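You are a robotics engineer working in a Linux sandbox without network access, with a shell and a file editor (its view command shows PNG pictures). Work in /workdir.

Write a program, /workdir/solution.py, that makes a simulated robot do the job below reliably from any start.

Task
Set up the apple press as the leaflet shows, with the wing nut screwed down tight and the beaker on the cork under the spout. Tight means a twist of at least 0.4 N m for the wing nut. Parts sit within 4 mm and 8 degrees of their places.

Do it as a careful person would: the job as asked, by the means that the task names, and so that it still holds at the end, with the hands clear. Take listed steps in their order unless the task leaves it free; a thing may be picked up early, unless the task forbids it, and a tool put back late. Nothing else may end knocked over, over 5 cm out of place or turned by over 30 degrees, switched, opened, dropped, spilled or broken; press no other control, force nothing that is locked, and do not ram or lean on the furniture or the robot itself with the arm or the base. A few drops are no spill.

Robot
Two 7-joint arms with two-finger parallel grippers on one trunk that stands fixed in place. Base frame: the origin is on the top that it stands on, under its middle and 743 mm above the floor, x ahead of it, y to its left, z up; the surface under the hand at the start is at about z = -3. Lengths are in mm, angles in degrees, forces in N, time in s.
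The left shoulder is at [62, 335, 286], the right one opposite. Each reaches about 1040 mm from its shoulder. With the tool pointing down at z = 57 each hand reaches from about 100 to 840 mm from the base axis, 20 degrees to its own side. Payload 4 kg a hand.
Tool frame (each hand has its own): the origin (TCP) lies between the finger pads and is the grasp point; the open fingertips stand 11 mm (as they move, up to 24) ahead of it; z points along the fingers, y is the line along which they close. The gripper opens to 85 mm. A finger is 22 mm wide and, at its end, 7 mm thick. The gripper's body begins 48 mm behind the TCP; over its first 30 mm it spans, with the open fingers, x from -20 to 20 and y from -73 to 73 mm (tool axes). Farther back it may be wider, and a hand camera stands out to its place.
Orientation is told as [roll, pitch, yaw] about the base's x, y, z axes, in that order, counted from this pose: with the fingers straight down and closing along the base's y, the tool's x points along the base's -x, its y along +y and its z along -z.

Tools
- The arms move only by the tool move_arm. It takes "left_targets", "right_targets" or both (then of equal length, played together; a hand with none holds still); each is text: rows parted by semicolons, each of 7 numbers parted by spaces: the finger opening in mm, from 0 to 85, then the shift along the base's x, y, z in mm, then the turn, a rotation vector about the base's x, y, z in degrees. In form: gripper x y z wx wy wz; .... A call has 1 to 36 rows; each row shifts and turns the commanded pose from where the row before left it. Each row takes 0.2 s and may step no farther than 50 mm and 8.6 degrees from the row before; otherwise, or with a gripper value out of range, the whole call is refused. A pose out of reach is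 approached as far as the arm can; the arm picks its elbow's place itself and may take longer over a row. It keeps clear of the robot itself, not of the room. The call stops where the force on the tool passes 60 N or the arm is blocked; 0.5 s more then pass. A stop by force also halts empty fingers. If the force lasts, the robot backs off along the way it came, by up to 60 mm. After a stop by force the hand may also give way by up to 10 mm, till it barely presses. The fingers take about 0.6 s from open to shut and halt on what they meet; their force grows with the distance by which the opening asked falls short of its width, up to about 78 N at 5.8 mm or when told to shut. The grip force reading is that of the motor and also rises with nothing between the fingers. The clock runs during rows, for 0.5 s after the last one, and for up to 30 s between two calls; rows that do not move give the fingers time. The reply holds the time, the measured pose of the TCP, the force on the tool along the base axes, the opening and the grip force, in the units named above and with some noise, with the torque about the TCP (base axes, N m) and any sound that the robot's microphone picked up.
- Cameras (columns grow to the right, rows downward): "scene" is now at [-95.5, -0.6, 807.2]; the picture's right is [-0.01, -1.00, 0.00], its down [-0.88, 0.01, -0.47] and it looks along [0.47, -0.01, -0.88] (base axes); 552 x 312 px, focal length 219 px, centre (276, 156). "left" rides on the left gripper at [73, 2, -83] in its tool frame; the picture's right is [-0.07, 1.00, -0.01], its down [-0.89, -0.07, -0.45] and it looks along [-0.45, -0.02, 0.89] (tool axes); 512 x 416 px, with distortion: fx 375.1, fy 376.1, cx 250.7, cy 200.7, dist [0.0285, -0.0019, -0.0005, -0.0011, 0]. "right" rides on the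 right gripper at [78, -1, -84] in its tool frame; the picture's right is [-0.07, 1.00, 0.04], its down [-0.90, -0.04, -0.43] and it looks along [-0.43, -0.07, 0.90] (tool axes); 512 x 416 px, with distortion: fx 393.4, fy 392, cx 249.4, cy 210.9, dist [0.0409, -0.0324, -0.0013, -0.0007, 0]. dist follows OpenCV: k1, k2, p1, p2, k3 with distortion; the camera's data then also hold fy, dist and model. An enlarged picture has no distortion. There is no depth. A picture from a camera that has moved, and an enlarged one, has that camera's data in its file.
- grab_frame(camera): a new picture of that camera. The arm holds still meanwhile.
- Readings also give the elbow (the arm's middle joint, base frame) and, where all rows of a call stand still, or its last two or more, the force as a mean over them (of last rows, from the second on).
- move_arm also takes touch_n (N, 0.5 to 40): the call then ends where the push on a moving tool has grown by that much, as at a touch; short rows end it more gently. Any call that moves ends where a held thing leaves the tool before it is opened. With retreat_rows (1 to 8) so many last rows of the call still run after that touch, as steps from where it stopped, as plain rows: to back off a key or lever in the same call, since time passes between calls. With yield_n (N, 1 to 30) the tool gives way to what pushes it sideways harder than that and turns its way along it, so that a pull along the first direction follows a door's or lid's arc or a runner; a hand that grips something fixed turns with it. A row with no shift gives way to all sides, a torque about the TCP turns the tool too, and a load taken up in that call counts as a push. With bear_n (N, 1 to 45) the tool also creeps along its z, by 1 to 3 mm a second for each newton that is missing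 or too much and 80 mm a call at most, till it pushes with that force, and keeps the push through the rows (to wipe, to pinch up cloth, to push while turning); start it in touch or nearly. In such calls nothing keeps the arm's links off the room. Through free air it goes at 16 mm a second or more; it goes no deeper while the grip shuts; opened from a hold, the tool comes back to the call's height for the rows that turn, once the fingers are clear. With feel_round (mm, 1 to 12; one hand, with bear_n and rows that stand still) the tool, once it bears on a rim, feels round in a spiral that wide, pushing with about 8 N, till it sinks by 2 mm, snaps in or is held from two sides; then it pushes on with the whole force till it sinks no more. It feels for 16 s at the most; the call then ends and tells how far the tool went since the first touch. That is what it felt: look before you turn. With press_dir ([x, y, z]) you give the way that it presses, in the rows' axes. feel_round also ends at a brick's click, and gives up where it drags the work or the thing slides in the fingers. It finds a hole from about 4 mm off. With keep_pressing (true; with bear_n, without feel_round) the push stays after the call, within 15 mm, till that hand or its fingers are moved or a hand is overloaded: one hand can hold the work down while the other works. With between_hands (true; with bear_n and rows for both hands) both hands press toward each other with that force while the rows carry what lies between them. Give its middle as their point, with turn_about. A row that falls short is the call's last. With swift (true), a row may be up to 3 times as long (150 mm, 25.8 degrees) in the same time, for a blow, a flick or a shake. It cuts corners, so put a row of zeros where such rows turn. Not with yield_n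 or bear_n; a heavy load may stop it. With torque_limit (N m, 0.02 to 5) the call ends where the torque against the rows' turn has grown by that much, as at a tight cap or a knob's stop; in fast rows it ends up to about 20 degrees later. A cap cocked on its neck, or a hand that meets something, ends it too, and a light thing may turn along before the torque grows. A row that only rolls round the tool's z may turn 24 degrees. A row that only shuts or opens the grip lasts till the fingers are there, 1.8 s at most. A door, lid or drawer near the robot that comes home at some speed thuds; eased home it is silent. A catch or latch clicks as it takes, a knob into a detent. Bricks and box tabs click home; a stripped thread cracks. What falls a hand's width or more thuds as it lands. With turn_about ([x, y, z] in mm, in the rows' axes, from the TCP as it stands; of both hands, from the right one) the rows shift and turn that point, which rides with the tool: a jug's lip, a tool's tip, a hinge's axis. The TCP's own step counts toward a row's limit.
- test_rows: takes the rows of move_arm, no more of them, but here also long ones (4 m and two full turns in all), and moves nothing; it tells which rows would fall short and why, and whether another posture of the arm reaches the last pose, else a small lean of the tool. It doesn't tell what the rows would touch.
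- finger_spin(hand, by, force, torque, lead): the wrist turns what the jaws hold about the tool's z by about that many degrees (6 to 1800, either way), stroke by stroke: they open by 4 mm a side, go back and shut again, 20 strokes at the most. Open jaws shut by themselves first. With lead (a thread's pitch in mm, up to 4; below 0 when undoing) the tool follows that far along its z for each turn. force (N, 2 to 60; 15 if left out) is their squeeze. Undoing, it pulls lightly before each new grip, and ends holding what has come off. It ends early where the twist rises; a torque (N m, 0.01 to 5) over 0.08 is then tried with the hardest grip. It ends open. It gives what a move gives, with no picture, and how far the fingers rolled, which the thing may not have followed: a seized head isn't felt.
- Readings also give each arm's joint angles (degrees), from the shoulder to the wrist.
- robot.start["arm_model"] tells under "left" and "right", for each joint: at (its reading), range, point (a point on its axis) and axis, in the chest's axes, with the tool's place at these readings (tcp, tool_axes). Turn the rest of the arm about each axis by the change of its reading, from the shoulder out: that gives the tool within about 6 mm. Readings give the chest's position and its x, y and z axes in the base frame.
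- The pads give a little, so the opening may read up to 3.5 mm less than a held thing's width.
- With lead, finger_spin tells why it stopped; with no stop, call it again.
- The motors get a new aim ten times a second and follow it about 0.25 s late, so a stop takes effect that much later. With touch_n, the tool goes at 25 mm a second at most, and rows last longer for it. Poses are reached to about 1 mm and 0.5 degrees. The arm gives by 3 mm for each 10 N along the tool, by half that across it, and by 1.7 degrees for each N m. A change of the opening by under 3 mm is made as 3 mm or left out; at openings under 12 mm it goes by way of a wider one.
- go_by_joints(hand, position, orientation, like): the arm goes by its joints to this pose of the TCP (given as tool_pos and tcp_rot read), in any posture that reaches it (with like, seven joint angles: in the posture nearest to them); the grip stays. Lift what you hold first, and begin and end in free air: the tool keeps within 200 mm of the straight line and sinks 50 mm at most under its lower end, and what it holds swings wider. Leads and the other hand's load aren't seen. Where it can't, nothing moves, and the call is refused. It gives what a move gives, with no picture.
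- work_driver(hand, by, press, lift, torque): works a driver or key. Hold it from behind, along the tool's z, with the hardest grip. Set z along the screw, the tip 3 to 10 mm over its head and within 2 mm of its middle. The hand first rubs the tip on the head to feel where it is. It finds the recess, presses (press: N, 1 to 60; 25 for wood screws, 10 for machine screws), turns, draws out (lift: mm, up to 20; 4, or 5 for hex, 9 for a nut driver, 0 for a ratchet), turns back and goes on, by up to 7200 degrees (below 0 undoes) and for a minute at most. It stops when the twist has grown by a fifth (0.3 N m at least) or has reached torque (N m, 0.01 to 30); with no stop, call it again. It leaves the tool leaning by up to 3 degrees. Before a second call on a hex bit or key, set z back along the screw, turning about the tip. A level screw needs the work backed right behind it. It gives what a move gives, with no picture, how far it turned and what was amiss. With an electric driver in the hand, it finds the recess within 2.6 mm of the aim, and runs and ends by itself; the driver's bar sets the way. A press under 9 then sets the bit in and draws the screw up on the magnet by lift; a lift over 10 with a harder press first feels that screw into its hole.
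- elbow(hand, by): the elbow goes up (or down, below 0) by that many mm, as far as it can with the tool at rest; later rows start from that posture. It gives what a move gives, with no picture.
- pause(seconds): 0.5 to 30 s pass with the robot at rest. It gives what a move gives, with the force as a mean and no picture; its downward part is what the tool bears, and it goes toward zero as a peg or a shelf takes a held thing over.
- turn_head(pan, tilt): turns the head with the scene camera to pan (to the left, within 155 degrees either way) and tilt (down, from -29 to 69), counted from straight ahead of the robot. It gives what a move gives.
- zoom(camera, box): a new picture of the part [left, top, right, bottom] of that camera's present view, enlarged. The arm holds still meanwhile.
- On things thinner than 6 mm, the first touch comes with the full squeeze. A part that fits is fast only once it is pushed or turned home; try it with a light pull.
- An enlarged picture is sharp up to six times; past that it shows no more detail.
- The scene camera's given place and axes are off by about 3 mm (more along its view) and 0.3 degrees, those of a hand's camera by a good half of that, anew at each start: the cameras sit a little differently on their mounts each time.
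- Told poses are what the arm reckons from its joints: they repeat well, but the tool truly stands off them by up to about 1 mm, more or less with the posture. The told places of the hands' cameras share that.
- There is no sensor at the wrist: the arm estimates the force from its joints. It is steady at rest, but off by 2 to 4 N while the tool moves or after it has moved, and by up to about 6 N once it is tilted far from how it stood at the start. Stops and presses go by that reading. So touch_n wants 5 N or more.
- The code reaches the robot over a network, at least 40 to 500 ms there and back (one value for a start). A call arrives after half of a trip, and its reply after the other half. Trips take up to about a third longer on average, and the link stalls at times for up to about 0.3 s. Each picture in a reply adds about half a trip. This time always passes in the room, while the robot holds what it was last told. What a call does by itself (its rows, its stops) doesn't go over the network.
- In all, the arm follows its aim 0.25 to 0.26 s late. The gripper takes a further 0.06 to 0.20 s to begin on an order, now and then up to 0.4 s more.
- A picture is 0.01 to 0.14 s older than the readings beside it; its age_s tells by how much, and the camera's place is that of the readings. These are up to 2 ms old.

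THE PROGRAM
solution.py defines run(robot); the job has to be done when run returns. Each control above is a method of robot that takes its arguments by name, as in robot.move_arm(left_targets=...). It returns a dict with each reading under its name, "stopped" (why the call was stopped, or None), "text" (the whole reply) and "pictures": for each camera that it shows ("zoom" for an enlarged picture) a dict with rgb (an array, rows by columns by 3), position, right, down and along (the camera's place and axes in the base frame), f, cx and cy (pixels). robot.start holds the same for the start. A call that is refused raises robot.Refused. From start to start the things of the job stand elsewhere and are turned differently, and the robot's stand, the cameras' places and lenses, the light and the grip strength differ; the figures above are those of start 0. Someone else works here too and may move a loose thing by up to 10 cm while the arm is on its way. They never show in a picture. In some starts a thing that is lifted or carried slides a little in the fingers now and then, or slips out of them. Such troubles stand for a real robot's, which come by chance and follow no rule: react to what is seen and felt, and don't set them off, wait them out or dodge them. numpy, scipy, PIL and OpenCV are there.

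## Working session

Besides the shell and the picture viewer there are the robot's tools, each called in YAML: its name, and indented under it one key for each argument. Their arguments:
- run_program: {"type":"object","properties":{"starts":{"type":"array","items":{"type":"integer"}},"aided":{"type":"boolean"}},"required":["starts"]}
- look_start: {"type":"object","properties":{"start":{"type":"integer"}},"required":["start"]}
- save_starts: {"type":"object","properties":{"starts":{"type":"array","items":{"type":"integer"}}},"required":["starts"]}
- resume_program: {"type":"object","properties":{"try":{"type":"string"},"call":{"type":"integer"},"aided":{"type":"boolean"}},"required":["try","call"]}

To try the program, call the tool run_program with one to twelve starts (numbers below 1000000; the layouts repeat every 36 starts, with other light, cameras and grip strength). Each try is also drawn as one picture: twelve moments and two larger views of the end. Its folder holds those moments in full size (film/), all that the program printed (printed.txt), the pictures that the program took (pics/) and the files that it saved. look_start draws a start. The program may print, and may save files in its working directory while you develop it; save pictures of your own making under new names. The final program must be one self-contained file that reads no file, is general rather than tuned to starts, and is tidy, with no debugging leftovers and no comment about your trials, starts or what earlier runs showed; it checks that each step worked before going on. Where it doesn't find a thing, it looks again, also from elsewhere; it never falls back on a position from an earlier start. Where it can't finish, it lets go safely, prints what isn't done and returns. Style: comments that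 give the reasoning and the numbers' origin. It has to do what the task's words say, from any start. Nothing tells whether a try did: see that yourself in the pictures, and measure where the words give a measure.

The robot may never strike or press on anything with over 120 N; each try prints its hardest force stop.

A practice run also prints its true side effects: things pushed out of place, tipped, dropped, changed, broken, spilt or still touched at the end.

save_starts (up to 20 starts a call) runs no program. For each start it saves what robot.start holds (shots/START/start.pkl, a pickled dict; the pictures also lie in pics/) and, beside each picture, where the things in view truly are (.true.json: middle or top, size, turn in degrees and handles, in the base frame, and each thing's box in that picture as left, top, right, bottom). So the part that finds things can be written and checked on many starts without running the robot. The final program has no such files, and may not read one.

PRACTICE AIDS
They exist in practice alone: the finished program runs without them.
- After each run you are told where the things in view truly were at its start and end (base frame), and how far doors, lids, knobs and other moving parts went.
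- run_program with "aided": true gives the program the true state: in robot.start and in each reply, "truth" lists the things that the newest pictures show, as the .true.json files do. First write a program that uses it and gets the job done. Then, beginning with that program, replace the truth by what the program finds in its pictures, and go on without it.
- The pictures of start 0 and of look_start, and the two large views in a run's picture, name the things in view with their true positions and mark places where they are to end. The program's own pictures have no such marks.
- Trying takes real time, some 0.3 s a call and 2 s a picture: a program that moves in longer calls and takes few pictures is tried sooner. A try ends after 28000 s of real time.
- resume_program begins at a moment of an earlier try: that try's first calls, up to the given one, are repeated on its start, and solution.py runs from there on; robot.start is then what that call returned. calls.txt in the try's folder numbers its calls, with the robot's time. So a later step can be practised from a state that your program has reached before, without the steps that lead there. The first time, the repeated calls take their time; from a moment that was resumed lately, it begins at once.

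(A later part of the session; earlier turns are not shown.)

run_program:
  starts: [0,1,2,3,4,5,6,7,8,9,10,11]
  aided: true

```text
start 0: the program ran to its end; ended at 5 s after 10 calls; force stops 0; side effects: none; picture: runs/011_start0/film.png
truly, at the start (base frame, mm): drain board middle [597.0, 175.0, 8.0], turned 111.0 degrees; press basket middle [120.0, 182.0, 31.0], turned -167.0 degrees; half-moon plate middle [199.0, 383.0, 9.0], turned 119.0 degrees; half-moon plate middle [509.0, -394.0, 9.0], turned -71.0 degrees; notched block middle [523.0, -70.0, 7.0], turned 60.0 degrees; notched block middle [411.0, -494.0, 7.0], turned 149.0 degrees; notched block middle [380.0, -287.0, 7.0], turned -16.0 degrees; notched block middle [393.0, 276.0, 7.0], turned 60.0 degrees; pressure plate middle [354.0, 140.0, 7.0], turned -100.0 degrees; enamel beaker middle [458.0, 58.0, 22.0], turned 61.0 degrees; wing nut middle [300.0, -200.0, 9.0], turned 180.0 degrees
truly, at the end (base frame, mm): drain board middle [597.0, 175.0, 8.0], turned 111.0 degrees; press basket middle [120.0, 182.0, 31.0], turned -167.0 degrees; half-moon plate middle [199.0, 383.0, 9.0], turned 119.0 degrees; half-moon plate middle [509.0, -394.0, 9.0], turned -71.0 degrees; notched block middle [523.0, -70.0, 7.0], turned 60.0 degrees; notched block middle [411.0, -494.0, 7.0], turned 149.0 degrees; notched block middle [380.0, -287.0, 7.0], turned -16.0 degrees; notched block middle [393.0, 276.0, 7.0], turned 60.0 degrees; pressure plate middle [354.0, 140.0, 7.0], turned -100.0 degrees; enamel beaker middle [458.0, 58.0, 22.0], turned 61.0 degrees; wing nut middle [300.0, -200.0, 9.0], turned 180.0 degrees

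start 1: the program ran to its end; ended at 4 s after 10 calls; force stops 0; side effects: none; picture: runs/011_start1/film.png
truly, at the start (base frame, mm): drain board middle [424.0, 137.0, 7.0], turned -28.0 degrees; press basket middle [187.0, 214.0, 29.0], turned 167.0 degrees; half-moon plate middle [327.0, 438.0, 8.0], turned 87.0 degrees; half-moon plate middle [450.0, 297.0, 8.0], turned 20.0 degrees; notched block middle [367.0, -301.0, 6.0], turned -19.0 degrees; notched block middle [116.0, -87.0, 6.0], turned -137.0 degrees; notched block middle [305.0, -364.0, 6.0], turned -122.0 degrees; notched block middle [-24.0, -255.0, 6.0], turned 2.0 degrees; pressure plate middle [541.0, 400.0, 6.0], turned 45.0 degrees; enamel beaker middle [205.0, -417.0, 21.0], turned -27.0 degrees; wing nut middle [186.0, -289.0, 8.0], turned -54.0 degrees; press leaflet middle [568.0, -331.0, 136.0], turned -96.0 degrees
truly, at the end (base frame, mm): drain board middle [424.0, 137.0, 7.0], turned -28.0 degrees; press basket middle [187.0, 214.0, 29.0], turned 167.0 degrees; half-moon plate middle [327.0, 438.0, 8.0], turned 87.0 degrees; half-moon plate middle [450.0, 297.0, 8.0], turned 20.0 degrees; notched block middle [367.0, -301.0, 6.0], turned -19.0 degrees; notched block middle [116.0, -87.0, 6.0], turned -137.0 degrees; notched block middle [305.0, -364.0, 6.0], turned -122.0 degrees; notched block middle [-24.0, -255.0, 6.0], turned 2.0 degrees; pressure plate middle [541.0, 400.0, 6.0], turned 45.0 degrees; enamel beaker middle [205.0, -417.0, 21.0], turned -27.0 degrees; wing nut middle [186.0, -289.0, 8.0], turned -54.0 degrees; press leaflet middle [568.0, -331.0, 136.0], turned -96.0 degrees

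start 2: the program ran to its end; ended at 5 s after 10 calls; force stops 0; side effects: none; picture: runs/011_start2/film.png
truly, at the start (base frame, mm): drain board middle [469.0, 253.0, 5.0], turned 176.0 degrees; press basket middle [162.0, 129.0, 28.0], turned 18.0 degrees; half-moon plate middle [235.0, 275.0, 6.0], turned 100.0 degrees; half-moon plate middle [325.0, 392.0, 6.0], turned -67.0 degrees; notched block middle [216.0, -410.0, 4.0], turned -40.0 degrees; notched block middle [287.0, -183.0, 4.0], turned -109.0 degrees; notched block middle [207.0, -111.0, 4.0], turned 98.0 degrees; notched block middle [101.0, -220.0, 4.0], turned -23.0 degrees; pressure plate middle [432.0, 413.0, 4.0], turned -104.0 degrees; enamel beaker middle [497.0, 64.0, 19.0], turned 101.0 degrees; wing nut middle [425.0, -274.0, 6.0], turned 153.0 degrees
truly, at the end (base frame, mm): drain board middle [469.0, 253.0, 5.0], turned 176.0 degrees; press basket middle [162.0, 129.0, 28.0], turned 18.0 degrees; half-moon plate middle [235.0, 275.0, 6.0], turned 100.0 degrees; half-moon plate middle [325.0, 392.0, 6.0], turned -67.0 degrees; notched block middle [216.0, -410.0, 4.0], turned -40.0 degrees; notched block middle [287.0, -183.0, 4.0], turned -109.0 degrees; notched block middle [207.0, -111.0, 4.0], turned 98.0 degrees; notched block middle [101.0, -220.0, 4.0], turned -23.0 degrees; pressure plate middle [432.0, 413.0, 4.0], turned -104.0 degrees; enamel beaker middle [497.0, 64.0, 19.0], turned 101.0 degrees; wing nut middle [425.0, -274.0, 6.0], turned 153.0 degrees

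start 3: the program ran to its end; ended at 5 s after 10 calls; force stops 0; side effects: none; picture: runs/011_start3/film.png
truly, at the start (base frame, mm): drain board middle [548.0, 290.0, 4.0], turned 69.0 degrees; press basket middle [134.0, 36.0, 27.0], turned 18.0 degrees; half-moon plate middle [209.0, 400.0, 5.0], turned 108.0 degrees; half-moon plate middle [509.0, -110.0, 5.0], turned 70.0 degrees; notched block middle [431.0, 450.0, 3.0], turned -141.0 degrees; notched block middle [474.0, -330.0, 3.0], turned 93.0 degrees; notched block middle [217.0, -101.0, 3.0], turned -21.0 degrees; notched block middle [363.0, -140.0, 3.0], turned 168.0 degrees; pressure plate middle [318.0, 342.0, 3.0], turned -56.0 degrees; enamel beaker middle [494.0, 78.0, 18.0], turned -8.0 degrees; wing nut middle [136.0, -296.0, 5.0], turned 99.0 degrees; press leaflet middle [691.0, -30.0, 122.0], turned -83.0 degrees
truly, at the end (base frame, mm): drain board middle [548.0, 290.0, 4.0], turned 69.0 degrees; press basket middle [134.0, 36.0, 27.0], turned 18.0 degrees; half-moon plate middle [209.0, 400.0, 5.0], turned 108.0 degrees; half-moon plate middle [509.0, -110.0, 5.0], turned 70.0 degrees; notched block middle [431.0, 450.0, 3.0], turned -141.0 degrees; notched block middle [474.0, -330.0, 3.0], turned 93.0 degrees; notched block middle [217.0, -101.0, 3.0], turned -21.0 degrees; notched block middle [363.0, -140.0, 3.0], turned 168.0 degrees; pressure plate middle [318.0, 342.0, 3.0], turned -56.0 degrees; enamel beaker middle [494.0, 78.0, 18.0], turned -8.0 degrees; wing nut middle [136.0, -296.0, 5.0], turned 99.0 degrees; press leaflet middle [691.0, -30.0, 122.0], turned -83.0 degrees

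start 4: the program ran to its end; ended at 5 s after 10 calls; force stops 0; side effects: none; picture: runs/011_start4/film.png
truly, at the start (base frame, mm): drain board middle [566.0, 289.0, 7.0], turned -169.0 degrees; press basket middle [350.0, 218.0, 29.0], turned 69.0 degrees; half-moon plate middle [379.0, -300.0, 8.0], turned -87.0 degrees; notched block middle [218.0, -128.0, 6.0], turned 5.0 degrees; notched block middle [374.0, -114.0, 6.0], turned 156.0 degrees; notched block middle [290.0, -190.0, 6.0], turned -99.0 degrees; notched block middle [390.0, -178.0, 6.0], turned -41.0 degrees; pressure plate middle [298.0, 462.0, 6.0], turned -161.0 degrees; enamel beaker middle [456.0, -1.0, 21.0], turned 54.0 degrees; wing nut middle [501.0, 478.0, 8.0], turned -74.0 degrees; press leaflet middle [627.0, -336.0, 120.0], turned -97.0 degrees
truly, at the end (base frame, mm): drain board middle [566.0, 289.0, 7.0], turned -169.0 degrees; press basket middle [350.0, 218.0, 29.0], turned 69.0 degrees; half-moon plate middle [379.0, -300.0, 8.0], turned -87.0 degrees; notched block middle [218.0, -128.0, 6.0], turned 5.0 degrees; notched block middle [374.0, -114.0, 6.0], turned 156.0 degrees; notched block middle [290.0, -190.0, 6.0], turned -99.0 degrees; notched block middle [390.0, -178.0, 6.0], turned -41.0 degrees; pressure plate middle [298.0, 462.0, 6.0], turned -161.0 degrees; enamel beaker middle [456.0, -1.0, 21.0], turned 54.0 degrees; wing nut middle [501.0, 478.0, 8.0], turned -74.0 degrees; press leaflet middle [627.0, -336.0, 120.0], turned -97.0 degrees

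start 5: the program ran to its end; ended at 6 s after 10 calls; force stops 0; side effects: none; picture: runs/011_start5/film.png
truly, at the start (base frame, mm): drain board middle [489.0, 227.0, 6.0], turned -145.0 degrees; press basket middle [483.0, 34.0, 30.0], turned -11.0 degrees; half-moon plate middle [80.0, 207.0, 7.0], turned -162.0 degrees; half-moon plate middle [476.0, 405.0, 7.0], turned -56.0 degrees; notched block middle [255.0, -313.0, 5.0], turned 147.0 degrees; notched block middle [443.0, -362.0, 5.0], turned 170.0 degrees; notched block middle [140.0, -119.0, 5.0], turned 136.0 degrees; notched block middle [198.0, -416.0, 5.0], turned -94.0 degrees; pressure plate middle [251.0, 273.0, 5.0], turned 127.0 degrees; enamel beaker middle [508.0, -101.0, 21.0], turned -82.0 degrees; wing nut middle [60.0, -206.0, 7.0], turned 139.0 degrees
truly, at the end (base frame, mm): drain board middle [489.0, 227.0, 6.0], turned -145.0 degrees; press basket middle [483.0, 34.0, 30.0], turned -11.0 degrees; half-moon plate middle [80.0, 207.0, 7.0], turned -162.0 degrees; half-moon plate middle [476.0, 405.0, 7.0], turned -56.0 degrees; notched block middle [255.0, -313.0, 5.0], turned 147.0 degrees; notched block middle [443.0, -362.0, 5.0], turned 170.0 degrees; notched block middle [140.0, -119.0, 5.0], turned 136.0 degrees; notched block middle [198.0, -416.0, 5.0], turned -94.0 degrees; pressure plate middle [251.0, 273.0, 5.0], turned 127.0 degrees; enamel beaker middle [508.0, -101.0, 21.0], turned -82.0 degrees; wing nut middle [60.0, -206.0, 7.0], turned 139.0 degrees

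start 6: the program ran to its end; ended at 3 s after 10 calls; force stops 0; side effects: none; picture: runs/011_start6/film.png
truly, at the start (base frame, mm): drain board middle [494.0, -6.0, 1.0], turned 87.0 degrees; press basket middle [162.0, 134.0, 25.0], turned 49.0 degrees; half-moon plate middle [473.0, 365.0, 2.0], turned 127.0 degrees; half-moon plate middle [218.0, 274.0, 2.0], turned 147.0 degrees; notched block middle [480.0, 227.0, 0.0], turned 26.0 degrees; notched block middle [296.0, -402.0, 0.0], turned 111.0 degrees; notched block middle [490.0, -205.0, 0.0], turned -68.0 degrees; notched block middle [290.0, -299.0, 0.0], turned 103.0 degrees; pressure plate middle [391.0, -284.0, 0.0], turned 44.0 degrees; enamel beaker middle [179.0, -175.0, 16.0], turned -101.0 degrees; wing nut middle [476.0, -399.0, 2.0], turned 114.0 degrees
truly, at the end (base frame, mm): drain board middle [494.0, -6.0, 1.0], turned 87.0 degrees; press basket middle [162.0, 134.0, 25.0], turned 49.0 degrees; half-moon plate middle [473.0, 365.0, 2.0], turned 127.0 degrees; half-moon plate middle [218.0, 274.0, 2.0], turned 147.0 degrees; notched block middle [480.0, 227.0, 0.0], turned 26.0 degrees; notched block middle [296.0, -402.0, 0.0], turned 111.0 degrees; notched block middle [490.0, -205.0, 0.0], turned -68.0 degrees; notched block middle [290.0, -299.0, 0.0], turned 103.0 degrees; pressure plate middle [391.0, -284.0, 0.0], turned 44.0 degrees; enamel beaker middle [179.0, -175.0, 16.0], turned -101.0 degrees; wing nut middle [476.0, -399.0, 2.0], turned 114.0 degrees

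start 7: the program ran to its end; ended at 4 s after 10 calls; force stops 0; side effects: none; picture: runs/011_start7/film.png
truly, at the start (base frame, mm): drain board middle [461.0, 196.0, 5.0], turned -57.0 degrees; press basket middle [132.0, 166.0, 29.0], turned 27.0 degrees; half-moon plate middle [427.0, 362.0, 6.0], turned 84.0 degrees; half-moon plate middle [452.0, -71.0, 6.0], turned 142.0 degrees; notched block middle [292.0, -18.0, 4.0], turned -174.0 degrees; notched block middle [197.0, -120.0, 4.0], turned -115.0 degrees; notched block middle [254.0, -352.0, 4.0], turned -13.0 degrees; notched block middle [439.0, 541.0, 4.0], turned -58.0 degrees; pressure plate middle [297.0, -252.0, 4.0], turned -102.0 degrees; enamel beaker middle [453.0, -186.0, 20.0], turned 91.0 degrees; wing nut middle [286.0, 387.0, 6.0], turned 65.0 degrees; press leaflet middle [689.0, -168.0, 129.0], turned -71.0 degrees
truly, at the end (base frame, mm): drain board middle [461.0, 196.0, 5.0], turned -57.0 degrees; press basket middle [132.0, 166.0, 29.0], turned 27.0 degrees; half-moon plate middle [427.0, 362.0, 6.0], turned 84.0 degrees; half-moon plate middle [452.0, -71.0, 6.0], turned 142.0 degrees; notched block middle [292.0, -18.0, 4.0], turned -174.0 degrees; notched block middle [197.0, -120.0, 4.0], turned -115.0 degrees; notched block middle [254.0, -352.0, 4.0], turned -13.0 degrees; notched block middle [439.0, 541.0, 4.0], turned -58.0 degrees; pressure plate middle [297.0, -252.0, 4.0], turned -102.0 degrees; enamel beaker middle [453.0, -186.0, 20.0], turned 91.0 degrees; wing nut middle [286.0, 387.0, 6.0], turned 65.0 degrees; press leaflet middle [689.0, -168.0, 129.0], turned -71.0 degrees

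start 8: the program ran to its end; ended at 5 s after 10 calls; force stops 0; side effects: none; picture: runs/011_start8/film.png
truly, at the start (base frame, mm): drain board middle [524.0, 156.0, 4.0], turned 88.0 degrees; press basket middle [183.0, 186.0, 28.0], turned 114.0 degrees; half-moon plate middle [367.0, -144.0, 5.0], turned 18.0 degrees; half-moon plate middle [378.0, 243.0, 5.0], turned -87.0 degrees; notched block middle [236.0, 405.0, 3.0], turned 95.0 degrees; notched block middle [421.0, -49.0, 3.0], turned 102.0 degrees; notched block middle [131.0, -206.0, 3.0], turned 56.0 degrees; notched block middle [231.0, -228.0, 3.0], turned 163.0 degrees; pressure plate middle [430.0, 473.0, 3.0], turned 174.0 degrees; enamel beaker middle [425.0, -216.0, 19.0], turned 35.0 degrees; wing nut middle [187.0, -93.0, 5.0], turned -116.0 degrees; press leaflet middle [646.0, -135.0, 119.0], turned -93.0 degrees
truly, at the end (base frame, mm): drain board middle [524.0, 156.0, 4.0], turned 88.0 degrees; press basket middle [183.0, 186.0, 28.0], turned 114.0 degrees; half-moon plate middle [367.0, -144.0, 5.0], turned 18.0 degrees; half-moon plate middle [378.0, 243.0, 5.0], turned -87.0 degrees; notched block middle [236.0, 405.0, 3.0], turned 95.0 degrees; notched block middle [421.0, -49.0, 3.0], turned 102.0 degrees; notched block middle [131.0, -206.0, 3.0], turned 56.0 degrees; notched block middle [231.0, -228.0, 3.0], turned 163.0 degrees; pressure plate middle [430.0, 473.0, 3.0], turned 174.0 degrees; enamel beaker middle [425.0, -216.0, 19.0], turned 35.0 degrees; wing nut middle [187.0, -93.0, 5.0], turned -116.0 degrees; press leaflet middle [646.0, -135.0, 119.0], turned -93.0 degrees

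start 9: the program ran to its end; ended at 4 s after 10 calls; force stops 0; side effects: none; picture: runs/011_start9/film.png
truly, at the start (base frame, mm): drain board middle [535.0, 145.0, 10.0], turned -116.0 degrees; press basket middle [221.0, 311.0, 36.0], turned 19.0 degrees; half-moon plate middle [407.0, -242.0, 11.0], turned -90.0 degrees; half-moon plate middle [175.0, -210.0, 11.0], turned -167.0 degrees; notched block middle [382.0, -80.0, 9.0], turned 67.0 degrees; notched block middle [526.0, 272.0, 9.0], turned 4.0 degrees; notched block middle [255.0, -290.0, 9.0], turned 162.0 degrees; notched block middle [295.0, -234.0, 9.0], turned 180.0 degrees; pressure plate middle [625.0, 404.0, 9.0], turned 154.0 degrees; enamel beaker middle [458.0, -143.0, 26.0], turned -57.0 degrees; wing nut middle [375.0, 462.0, 11.0], turned -53.0 degrees
truly, at the end (base frame, mm): drain board middle [535.0, 145.0, 10.0], turned -116.0 degrees; press basket middle [221.0, 311.0, 36.0], turned 19.0 degrees; half-moon plate middle [407.0, -242.0, 11.0], turned -90.0 degrees; half-moon plate middle [175.0, -210.0, 11.0], turned -167.0 degrees; notched block middle [382.0, -80.0, 9.0], turned 67.0 degrees; notched block middle [526.0, 272.0, 9.0], turned 4.0 degrees; notched block middle [255.0, -290.0, 9.0], turned 162.0 degrees; notched block middle [295.0, -234.0, 9.0], turned 180.0 degrees; pressure plate middle [625.0, 404.0, 9.0], turned 154.0 degrees; enamel beaker middle [458.0, -143.0, 26.0], turned -57.0 degrees; wing nut middle [375.0, 462.0, 11.0], turned -53.0 degrees

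start 10: the program ran to its end; ended at 4 s after 10 calls; force stops 0; side effects: none; picture: runs/011_start10/film.png
truly, at the start (base frame, mm): drain board middle [467.0, 550.0, 4.0], turned 179.0 degrees; press basket middle [-3.0, 512.0, 27.0], turned 173.0 degrees; half-moon plate middle [61.0, 648.0, 5.0], turned -67.0 degrees; half-moon plate middle [456.0, 815.0, 5.0], turned -2.0 degrees; notched block middle [269.0, 47.0, 3.0], turned -81.0 degrees; notched block middle [282.0, 150.0, 3.0], turned -14.0 degrees; notched block middle [379.0, -9.0, 3.0], turned -58.0 degrees; notched block middle [111.0, 181.0, 3.0], turned -91.0 degrees; pressure plate middle [265.0, 729.0, 3.0], turned -32.0 degrees; enamel beaker middle [405.0, 83.0, 18.0], turned 55.0 degrees; wing nut middle [429.0, 270.0, 5.0], turned -90.0 degrees; press leaflet middle [610.0, 88.0, 125.0], turned -90.0 degrees
truly, at the end (base frame, mm): drain board middle [467.0, 550.0, 4.0], turned 179.0 degrees; press basket middle [-3.0, 512.0, 27.0], turned 173.0 degrees; half-moon plate middle [61.0, 648.0, 5.0], turned -67.0 degrees; half-moon plate middle [456.0, 815.0, 5.0], turned -2.0 degrees; notched block middle [269.0, 47.0, 3.0], turned -81.0 degrees; notched block middle [282.0, 150.0, 3.0], turned -14.0 degrees; notched block middle [379.0, -9.0, 3.0], turned -58.0 degrees; notched block middle [111.0, 181.0, 3.0], turned -91.0 degrees; pressure plate middle [265.0, 729.0, 3.0], turned -32.0 degrees; enamel beaker middle [405.0, 83.0, 18.0], turned 55.0 degrees; wing nut middle [429.0, 270.0, 5.0], turned -90.0 degrees; press leaflet middle [610.0, 88.0, 125.0], turned -90.0 degrees

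start 11: the program ran to its end; ended at 7 s after 10 calls; force stops 0; side effects: none; picture: runs/011_start11/film.png
truly, at the start (base frame, mm): drain board middle [340.0, 266.0, 10.0], turned -109.0 degrees; press basket middle [415.0, -216.0, 35.0], turned -128.0 degrees; half-moon plate middle [76.0, 144.0, 11.0], turned -95.0 degrees; half-moon plate middle [140.0, -9.0, 11.0], turned 72.0 degrees; notched block middle [766.0, -214.0, 9.0], turned -19.0 degrees; notched block middle [608.0, -144.0, 9.0], turned -51.0 degrees; notched block middle [924.0, 32.0, 9.0], turned 95.0 degrees; notched block middle [586.0, 149.0, 9.0], turned 87.0 degrees; pressure plate middle [234.0, -61.0, 9.0], turned 9.0 degrees; enamel beaker middle [727.0, -67.0, 25.0], turned -36.0 degrees; wing nut middle [714.0, 57.0, 11.0], turned 133.0 degrees
truly, at the end (base frame, mm): drain board middle [340.0, 266.0, 10.0], turned -109.0 degrees; press basket middle [415.0, -216.0, 35.0], turned -128.0 degrees; half-moon plate middle [76.0, 144.0, 11.0], turned -95.0 degrees; half-moon plate middle [140.0, -9.0, 11.0], turned 72.0 degrees; notched block middle [766.0, -214.0, 9.0], turned -19.0 degrees; notched block middle [608.0, -144.0, 9.0], turned -51.0 degrees; notched block middle [924.0, 32.0, 9.0], turned 95.0 degrees; notched block middle [586.0, 149.0, 9.0], turned 87.0 degrees; pressure plate middle [234.0, -61.0, 9.0], turned 9.0 degrees; enamel beaker middle [727.0, -67.0, 25.0], turned -36.0 degrees; wing nut middle [714.0, 57.0, 11.0], turned 133.0 degrees
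```

```bash
cd /workdir && ls && ls dev dev/src && wc -l dev/src/*.py && cat dev/src/10_geom.py dev/src/20_shapes.py
```

```text
dev
pics
runs
shots
solution.py
start0
dev:
cam.py
kin0.py
layouts.py
lib.py
lib0.py
lib1.py
m0.png
m1.png
m2.png
meas.py
mont.py
src
truth.py
v.png
v2.png

dev/src:
10_geom.py
20_shapes.py
30_vision.py
40_arm.py
  161 dev/src/10_geom.py
  127 dev/src/20_shapes.py
  195 dev/src/30_vision.py
  107 dev/src/40_arm.py
  590 total
import collections
import copy
import functools
import itertools

import cv2
import numpy as np
from scipy import ndimage
from scipy.spatial.transform import Rotation

# --------------------------------------------------------------------------------------
# Geometry. Lengths are in mm, angles in degrees; a pose is a 4 x 4 matrix.
# --------------------------------------------------------------------------------------


def shift(x=0.0, y=0.0, z=0.0):
    pose = np.eye(4)
    pose[:3, 3] = x, y, z
    return pose


def turn(x=0.0, y=0.0, z=0.0):
    """The pose that turns by this rotation vector."""
    pose = np.eye(4)
    pose[:3, :3] = cv2.Rodrigues(np.radians([x, y, z]))[0]
    return pose


def inverse(pose):
    return np.linalg.inv(pose)


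def apply(pose, points):
    return np.asarray(points, float) @ pose[:3, :3].T + pose[:3, 3]


def norm(vectors):
    return np.sqrt(np.sum(np.square(vectors), axis=-1))


def wrap(angle, period=360):
    return (angle + period / 2) % period - period / 2


def yaw_of(pose):
    return np.degrees(np.arctan2(pose[1, 0], pose[0, 0]))


def tilt_of(pose):
    return np.degrees(np.arccos(np.clip(pose[2, 2], -1, 1)))


def step_between(a, b):
    """The shift and the rotation vector, in base axes, that lead from pose a to pose b."""
    spin = Rotation.from_matrix(b[:3, :3] @ a[:3, :3].T).as_rotvec(degrees=True)
    return b[:3, 3] - a[:3, 3], spin


def stepped(pose, move, spin=(0, 0, 0)):
    """The pose shifted, and turned about its own origin, in base axes."""
    out = turn(*spin) @ pose
    out[:3, 3] = pose[:3, 3] + move
    return out


def slab(start, ray, low, high):
    """The stretch of t over which start + t * ray lies between low and high."""
    ray = np.where(np.abs(ray) < 1e-9, 1e-9, ray)
    a, b = (low - start) / ray, (high - start) / ray
    return np.minimum(a, b), np.maximum(a, b)


def line_samples(a, b):
    """Points along an edge with its direction; the rounded corners are left out."""
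    a, b = np.array(a, float), np.array(b, float)
    length = norm(b - a)
    count = int(np.clip(length // 3, 1, 30))
    along = (np.arange(count) + 1.0) / (count + 1)
    return np.c_[a + along[:, None] * (b - a), np.tile((b - a) / length, (count, 1))]


class Box:
    """A solid between two corners."""

    def __init__(self, low, high):
        self.low, self.high = np.minimum(low, high) * 1.0, np.maximum(low, high) * 1.0
        self.corners = np.array(list(itertools.product(*zip(self.low, self.high))))
        self.rims = np.vstack([line_samples(a, b)
                               for a, b in itertools.combinations(self.corners, 2)
                               if np.count_nonzero(a != b) == 1])

    def edges(self, eye):
        return self.rims

    def distance(self, points):
        out = np.maximum(self.low - points, points - self.high)
        return norm(np.maximum(out, 0)) + np.minimum(out.max(axis=-1), 0)

    def hides(self, points, eye):
        enter, leave = slab(points, eye - points, self.low + GRAZE, self.high - GRAZE)
        return np.maximum(enter.max(axis=1), 0) < np.minimum(leave.min(axis=1), 1)


class Tube:
    """An upright disc or ring; with y_from, only the part beyond that y."""

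    def __init__(self, inner, outer, bottom, top, centre=(0, 0), y_from=-1e6):
        self.inner, self.outer, self.bottom, self.top = inner, outer, bottom, top
        self.centre, self.y_from = np.array([*centre, 0.0]), y_from
        rims = []
        for z, radius in itertools.product((bottom, top), (inner, outer)):
            if radius:
                a = np.linspace(0, 2 * np.pi, int(np.clip(2 * radius, 28, 90)), endpoint=False)
                ring = np.c_[radius * np.cos(a), radius * np.sin(a), 0 * a + z,
                             -np.sin(a), np.cos(a), 0 * a]
                rims.append(ring[ring[:, 1] > y_from])
        if y_from > -outer:
            rims += [line_samples((side * inner, y_from, z), (side * outer, y_from, z))
                     for side in (-1, 1) for z in (bottom, top)]
        self.rims = np.vstack(rims) + np.r_[self.centre, 0, 0, 0]

    def edges(self, eye):
        """The rims, and the two upright lines where the wall turns away from the eye."""
        to_eye = (eye - self.centre)[:2]
        half = np.arccos(min(1.0, self.outer / norm(to_eye)))
        out = [self.rims]
        for a in np.arctan2(to_eye[1], to_eye[0]) + np.array([-half, half]):
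            x, y = self.centre[:2] + self.outer * np.array([np.cos(a), np.sin(a)])
            if half > 0.5 and y > self.y_from:
                out.append(line_samples((x, y, self.bottom), (x, y, self.top)))
        return np.vstack(out)

    def distance(self, points):
        radius, z = norm((points - self.centre)[..., :2]), points[..., 2]
        side = np.maximum(radius - self.outer, self.y_from - points[..., 1])
        if self.inner:
            side = np.maximum(side, self.inner - radius)
        up = np.maximum(self.bottom - z, z - self.top)
        return (np.hypot(np.maximum(side, 0), np.maximum(up, 0))
                + np.minimum(np.maximum(side, up), 0))

    def hides(self, points, eye):
        start, ray = points - self.centre, eye - points
        a = np.sum(ray[:, :2] ** 2, axis=1) + 1e-9
        b = np.sum(ray[:, :2] * start[:, :2], axis=1)
        c = np.sum(start[:, :2] ** 2, axis=1)

        def within(radius):
            root = np.sqrt(np.maximum(b * b - a * (c - radius ** 2), 0))
            return (-b - root) / a, (-b + root) / a

        spans = np.array([slab(start[:, 2], ray[:, 2], self.bottom + GRAZE, self.top - GRAZE),
                          slab(start[:, 1], ray[:, 1], self.y_from + GRAZE, 1e6),
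                          within(self.outer - GRAZE)])
        enter = np.maximum(spans[:, 0].max(axis=0), 0)
        leave = np.minimum(spans[:, 1].min(axis=0), 1)
        bore = within(self.inner and self.inner + GRAZE)
        return (enter < leave) & ((enter < bore[0]) | (leave > bore[1]))


GRAZE = 0.05   # a line of sight may graze a solid this deep, so that no edge hides itself


# --------------------------------------------------------------------------------------
# The kit and the hand as solids. The kit's sizes were measured in enlarged pictures from
# several sides, at scale 1; the whole kit may be some percent larger or smaller. Each
# part's origin is on its underside. The press's origin is on the table under the spindle,
# with x along the spout; a half-moon's origin is the middle of its circle.
# --------------------------------------------------------------------------------------

TRAY_FLOOR, TRAY_RIM, SPINDLE_TOP = 82, 94, 246
CORK_X, CORK_TOP = 118, 13

SOLIDS = {
    "press": [Box((-90, -84.5, 0), (164.5, 84.5, 12)),                  # base board
              Tube(0, 33, 12.7, CORK_TOP, centre=(CORK_X, 0)),
              Tube(0, 71.1, 77, TRAY_FLOOR), Tube(71, 75, 77, TRAY_RIM),
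              Box((75, -11, 72), (106, 11, 87)),                        # spout
              Tube(0, 7, TRAY_FLOOR, 216), Tube(0, 5.7, 216, 243),      # shank and thread
              Tube(0, 4.8, 243, SPINDLE_TOP)],                          # plain tip
    "drain board": [Tube(13.9, 67, 0, 8), Tube(8, 14, 0, 19), Tube(8, 11, 19, 22)],
    "basket": [Tube(55, 61, 0, 70), Tube(15.5, 55.1, 0, 54)],           # staves and pulp
    "half-moon": [Tube(9, 53, 0, 9.6, y_from=1), Box((-38, 14, 9.5), (38, 34, 23.5))],
    "block": [Box((-42, -10, 0), (42, 10, 20))],
    "pressure plate": [Tube(15.9, 39, 0, 6), Tube(8, 16, 0, 20)],
    "wing nut": [Tube(6.3, 13, 0, 19.5), Box((12.3, -4.4, 4.7), (41.5, 4.4, 23)),
                 Box((-12.3, -4.4, 4.7), (-41.5, 4.4, 23))],
    "beaker": [Tube(25.7, 28, 0, 51.5), Tube(0, 25.8, 0, 3)],
}


class Thing:
    """Solids at a pose and a scale."""

    def __init__(self, kind, pose, scale=1.0, solids=None):
        self.kind, self.pose, self.scale = kind, pose, scale
        self.solids = solids or SOLIDS[kind]
        self.outline = np.vstack([solid.rims[:, :3] for solid in self.solids])
        self.middle = (self.outline.min(axis=0) + self.outline.max(axis=0)) / 2
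        self.reach = norm(self.outline - self.middle).max()

    @property
    def frame(self):
        return self.pose * [self.scale, self.scale, self.scale, 1]

    @property
    def centre(self):
        return apply(self.frame, self.middle)

    @property
    def radius(self):
        return self.reach * self.scale

    @property
    def points(self):
        return apply(self.frame, self.outline)

    def at(self, pose, scale=None):
        moved = copy.copy(self)
        moved.pose, moved.scale = pose, scale or self.scale
        return moved

    def distance(self, points):
        local = apply(inverse(self.frame), points)
        return self.scale * np.min([solid.distance(local) for solid in self.solids], axis=0)

    def gap_to(self, other, far=30.0):
        """The free gap to another thing, below 0 where they overlap and `far` at the most."""
        gap = far
        if norm(self.centre - other.centre) < self.radius + other.radius + far:
            for a, b in ((self, other), (other, self)):
                points = a.points
                near = points[norm(points - b.centre) < b.radius + far]
                gap = min(gap, b.distance(near).min(initial=far))
        return gap

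    def hides(self, points, eye):
        hidden = np.zeros(len(points), bool)
        near = balls_hide(np.r_[self.centre, self.radius + 2][None], points, eye)
        if near.any():
            back = inverse(self.frame)
            local, eye = apply(back, points[near]), apply(back, eye)
            hidden[near] = np.any([solid.hides(local, eye) for solid in self.solids], axis=0)
        return hidden

    def edges(self, eye):
        """Edge points and directions, in the thing's own frame, that face this eye."""
        eye = apply(inverse(self.frame), eye)
        edges = np.vstack([solid.edges(eye) for solid in self.solids])
        return edges[~np.any([solid.hides(edges[:, :3], eye) for solid in self.solids], axis=0)]


def balls_hide(balls, points, eye):
    """Which points lie behind any of the balls (rows of x, y, z, radius)."""
    rays, centres = points - eye, balls[:, :3] - eye
    square = np.sum(rays ** 2, axis=1)[:, None]
    dots = rays @ centres.T
    t = np.clip(dots / square, 0, 1)
    miss = np.sum(centres ** 2, axis=1) - 2 * t * dots + t * t * square
    return (miss < balls[:, 3] ** 2).any(axis=1)


def fingertip(opening):
    """How far the tips stand ahead of the TCP: each finger swings on a link of 57 mm."""
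    return np.sqrt(57.15 ** 2 - (opening / 2 - 5) ** 2) - 32.4


PAD_HALF, PAD_LENGTH, PAD_THICK, PAD_RUBBER = 11, 37.5, 6.65, 1.55


@functools.lru_cache(maxsize=None)
def gripper(opening, camera=None):
    """The gripper in its tool frame, as the other hand's camera shows it from two sides."""
    y, tip = opening / 2, fingertip(opening)
    solids = [Box((-20, -73, -100), (20, 73, -48)), Tube(0, 39, -170, -100),
              Box((-55, -18, -126), (-31, 18, -84))]                    # plug housing
    for side in (-1, 1):
        solids += [Box((-PAD_HALF, side * y, tip - PAD_LENGTH),
                       (PAD_HALF, side * (y + PAD_THICK), tip)),
                   Box((-7.5, side * (y + 6), tip - 40), (7.5, side * (y + 12.5), tip - 5)),
                   Box((-14, side * y, tip - 56), (14, side * (y + 31), tip - 38)),
                   Box((-18, side * y, -60), (18, side * min(73, y + 46), tip - 53))]
    if camera:
        x, y, z = camera
        solids += [Box((x - 16, y - 18, z - 34), (x + 26, y + 18, z + 8)),
                   Box((35, -12, -134), (x, 12, z - 16)),               # its bracket
                   Box((35, -50, -170), (80, 50, -138))]                # the wrist's housing
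    return Thing("hand", np.eye(4), solids=solids)
```

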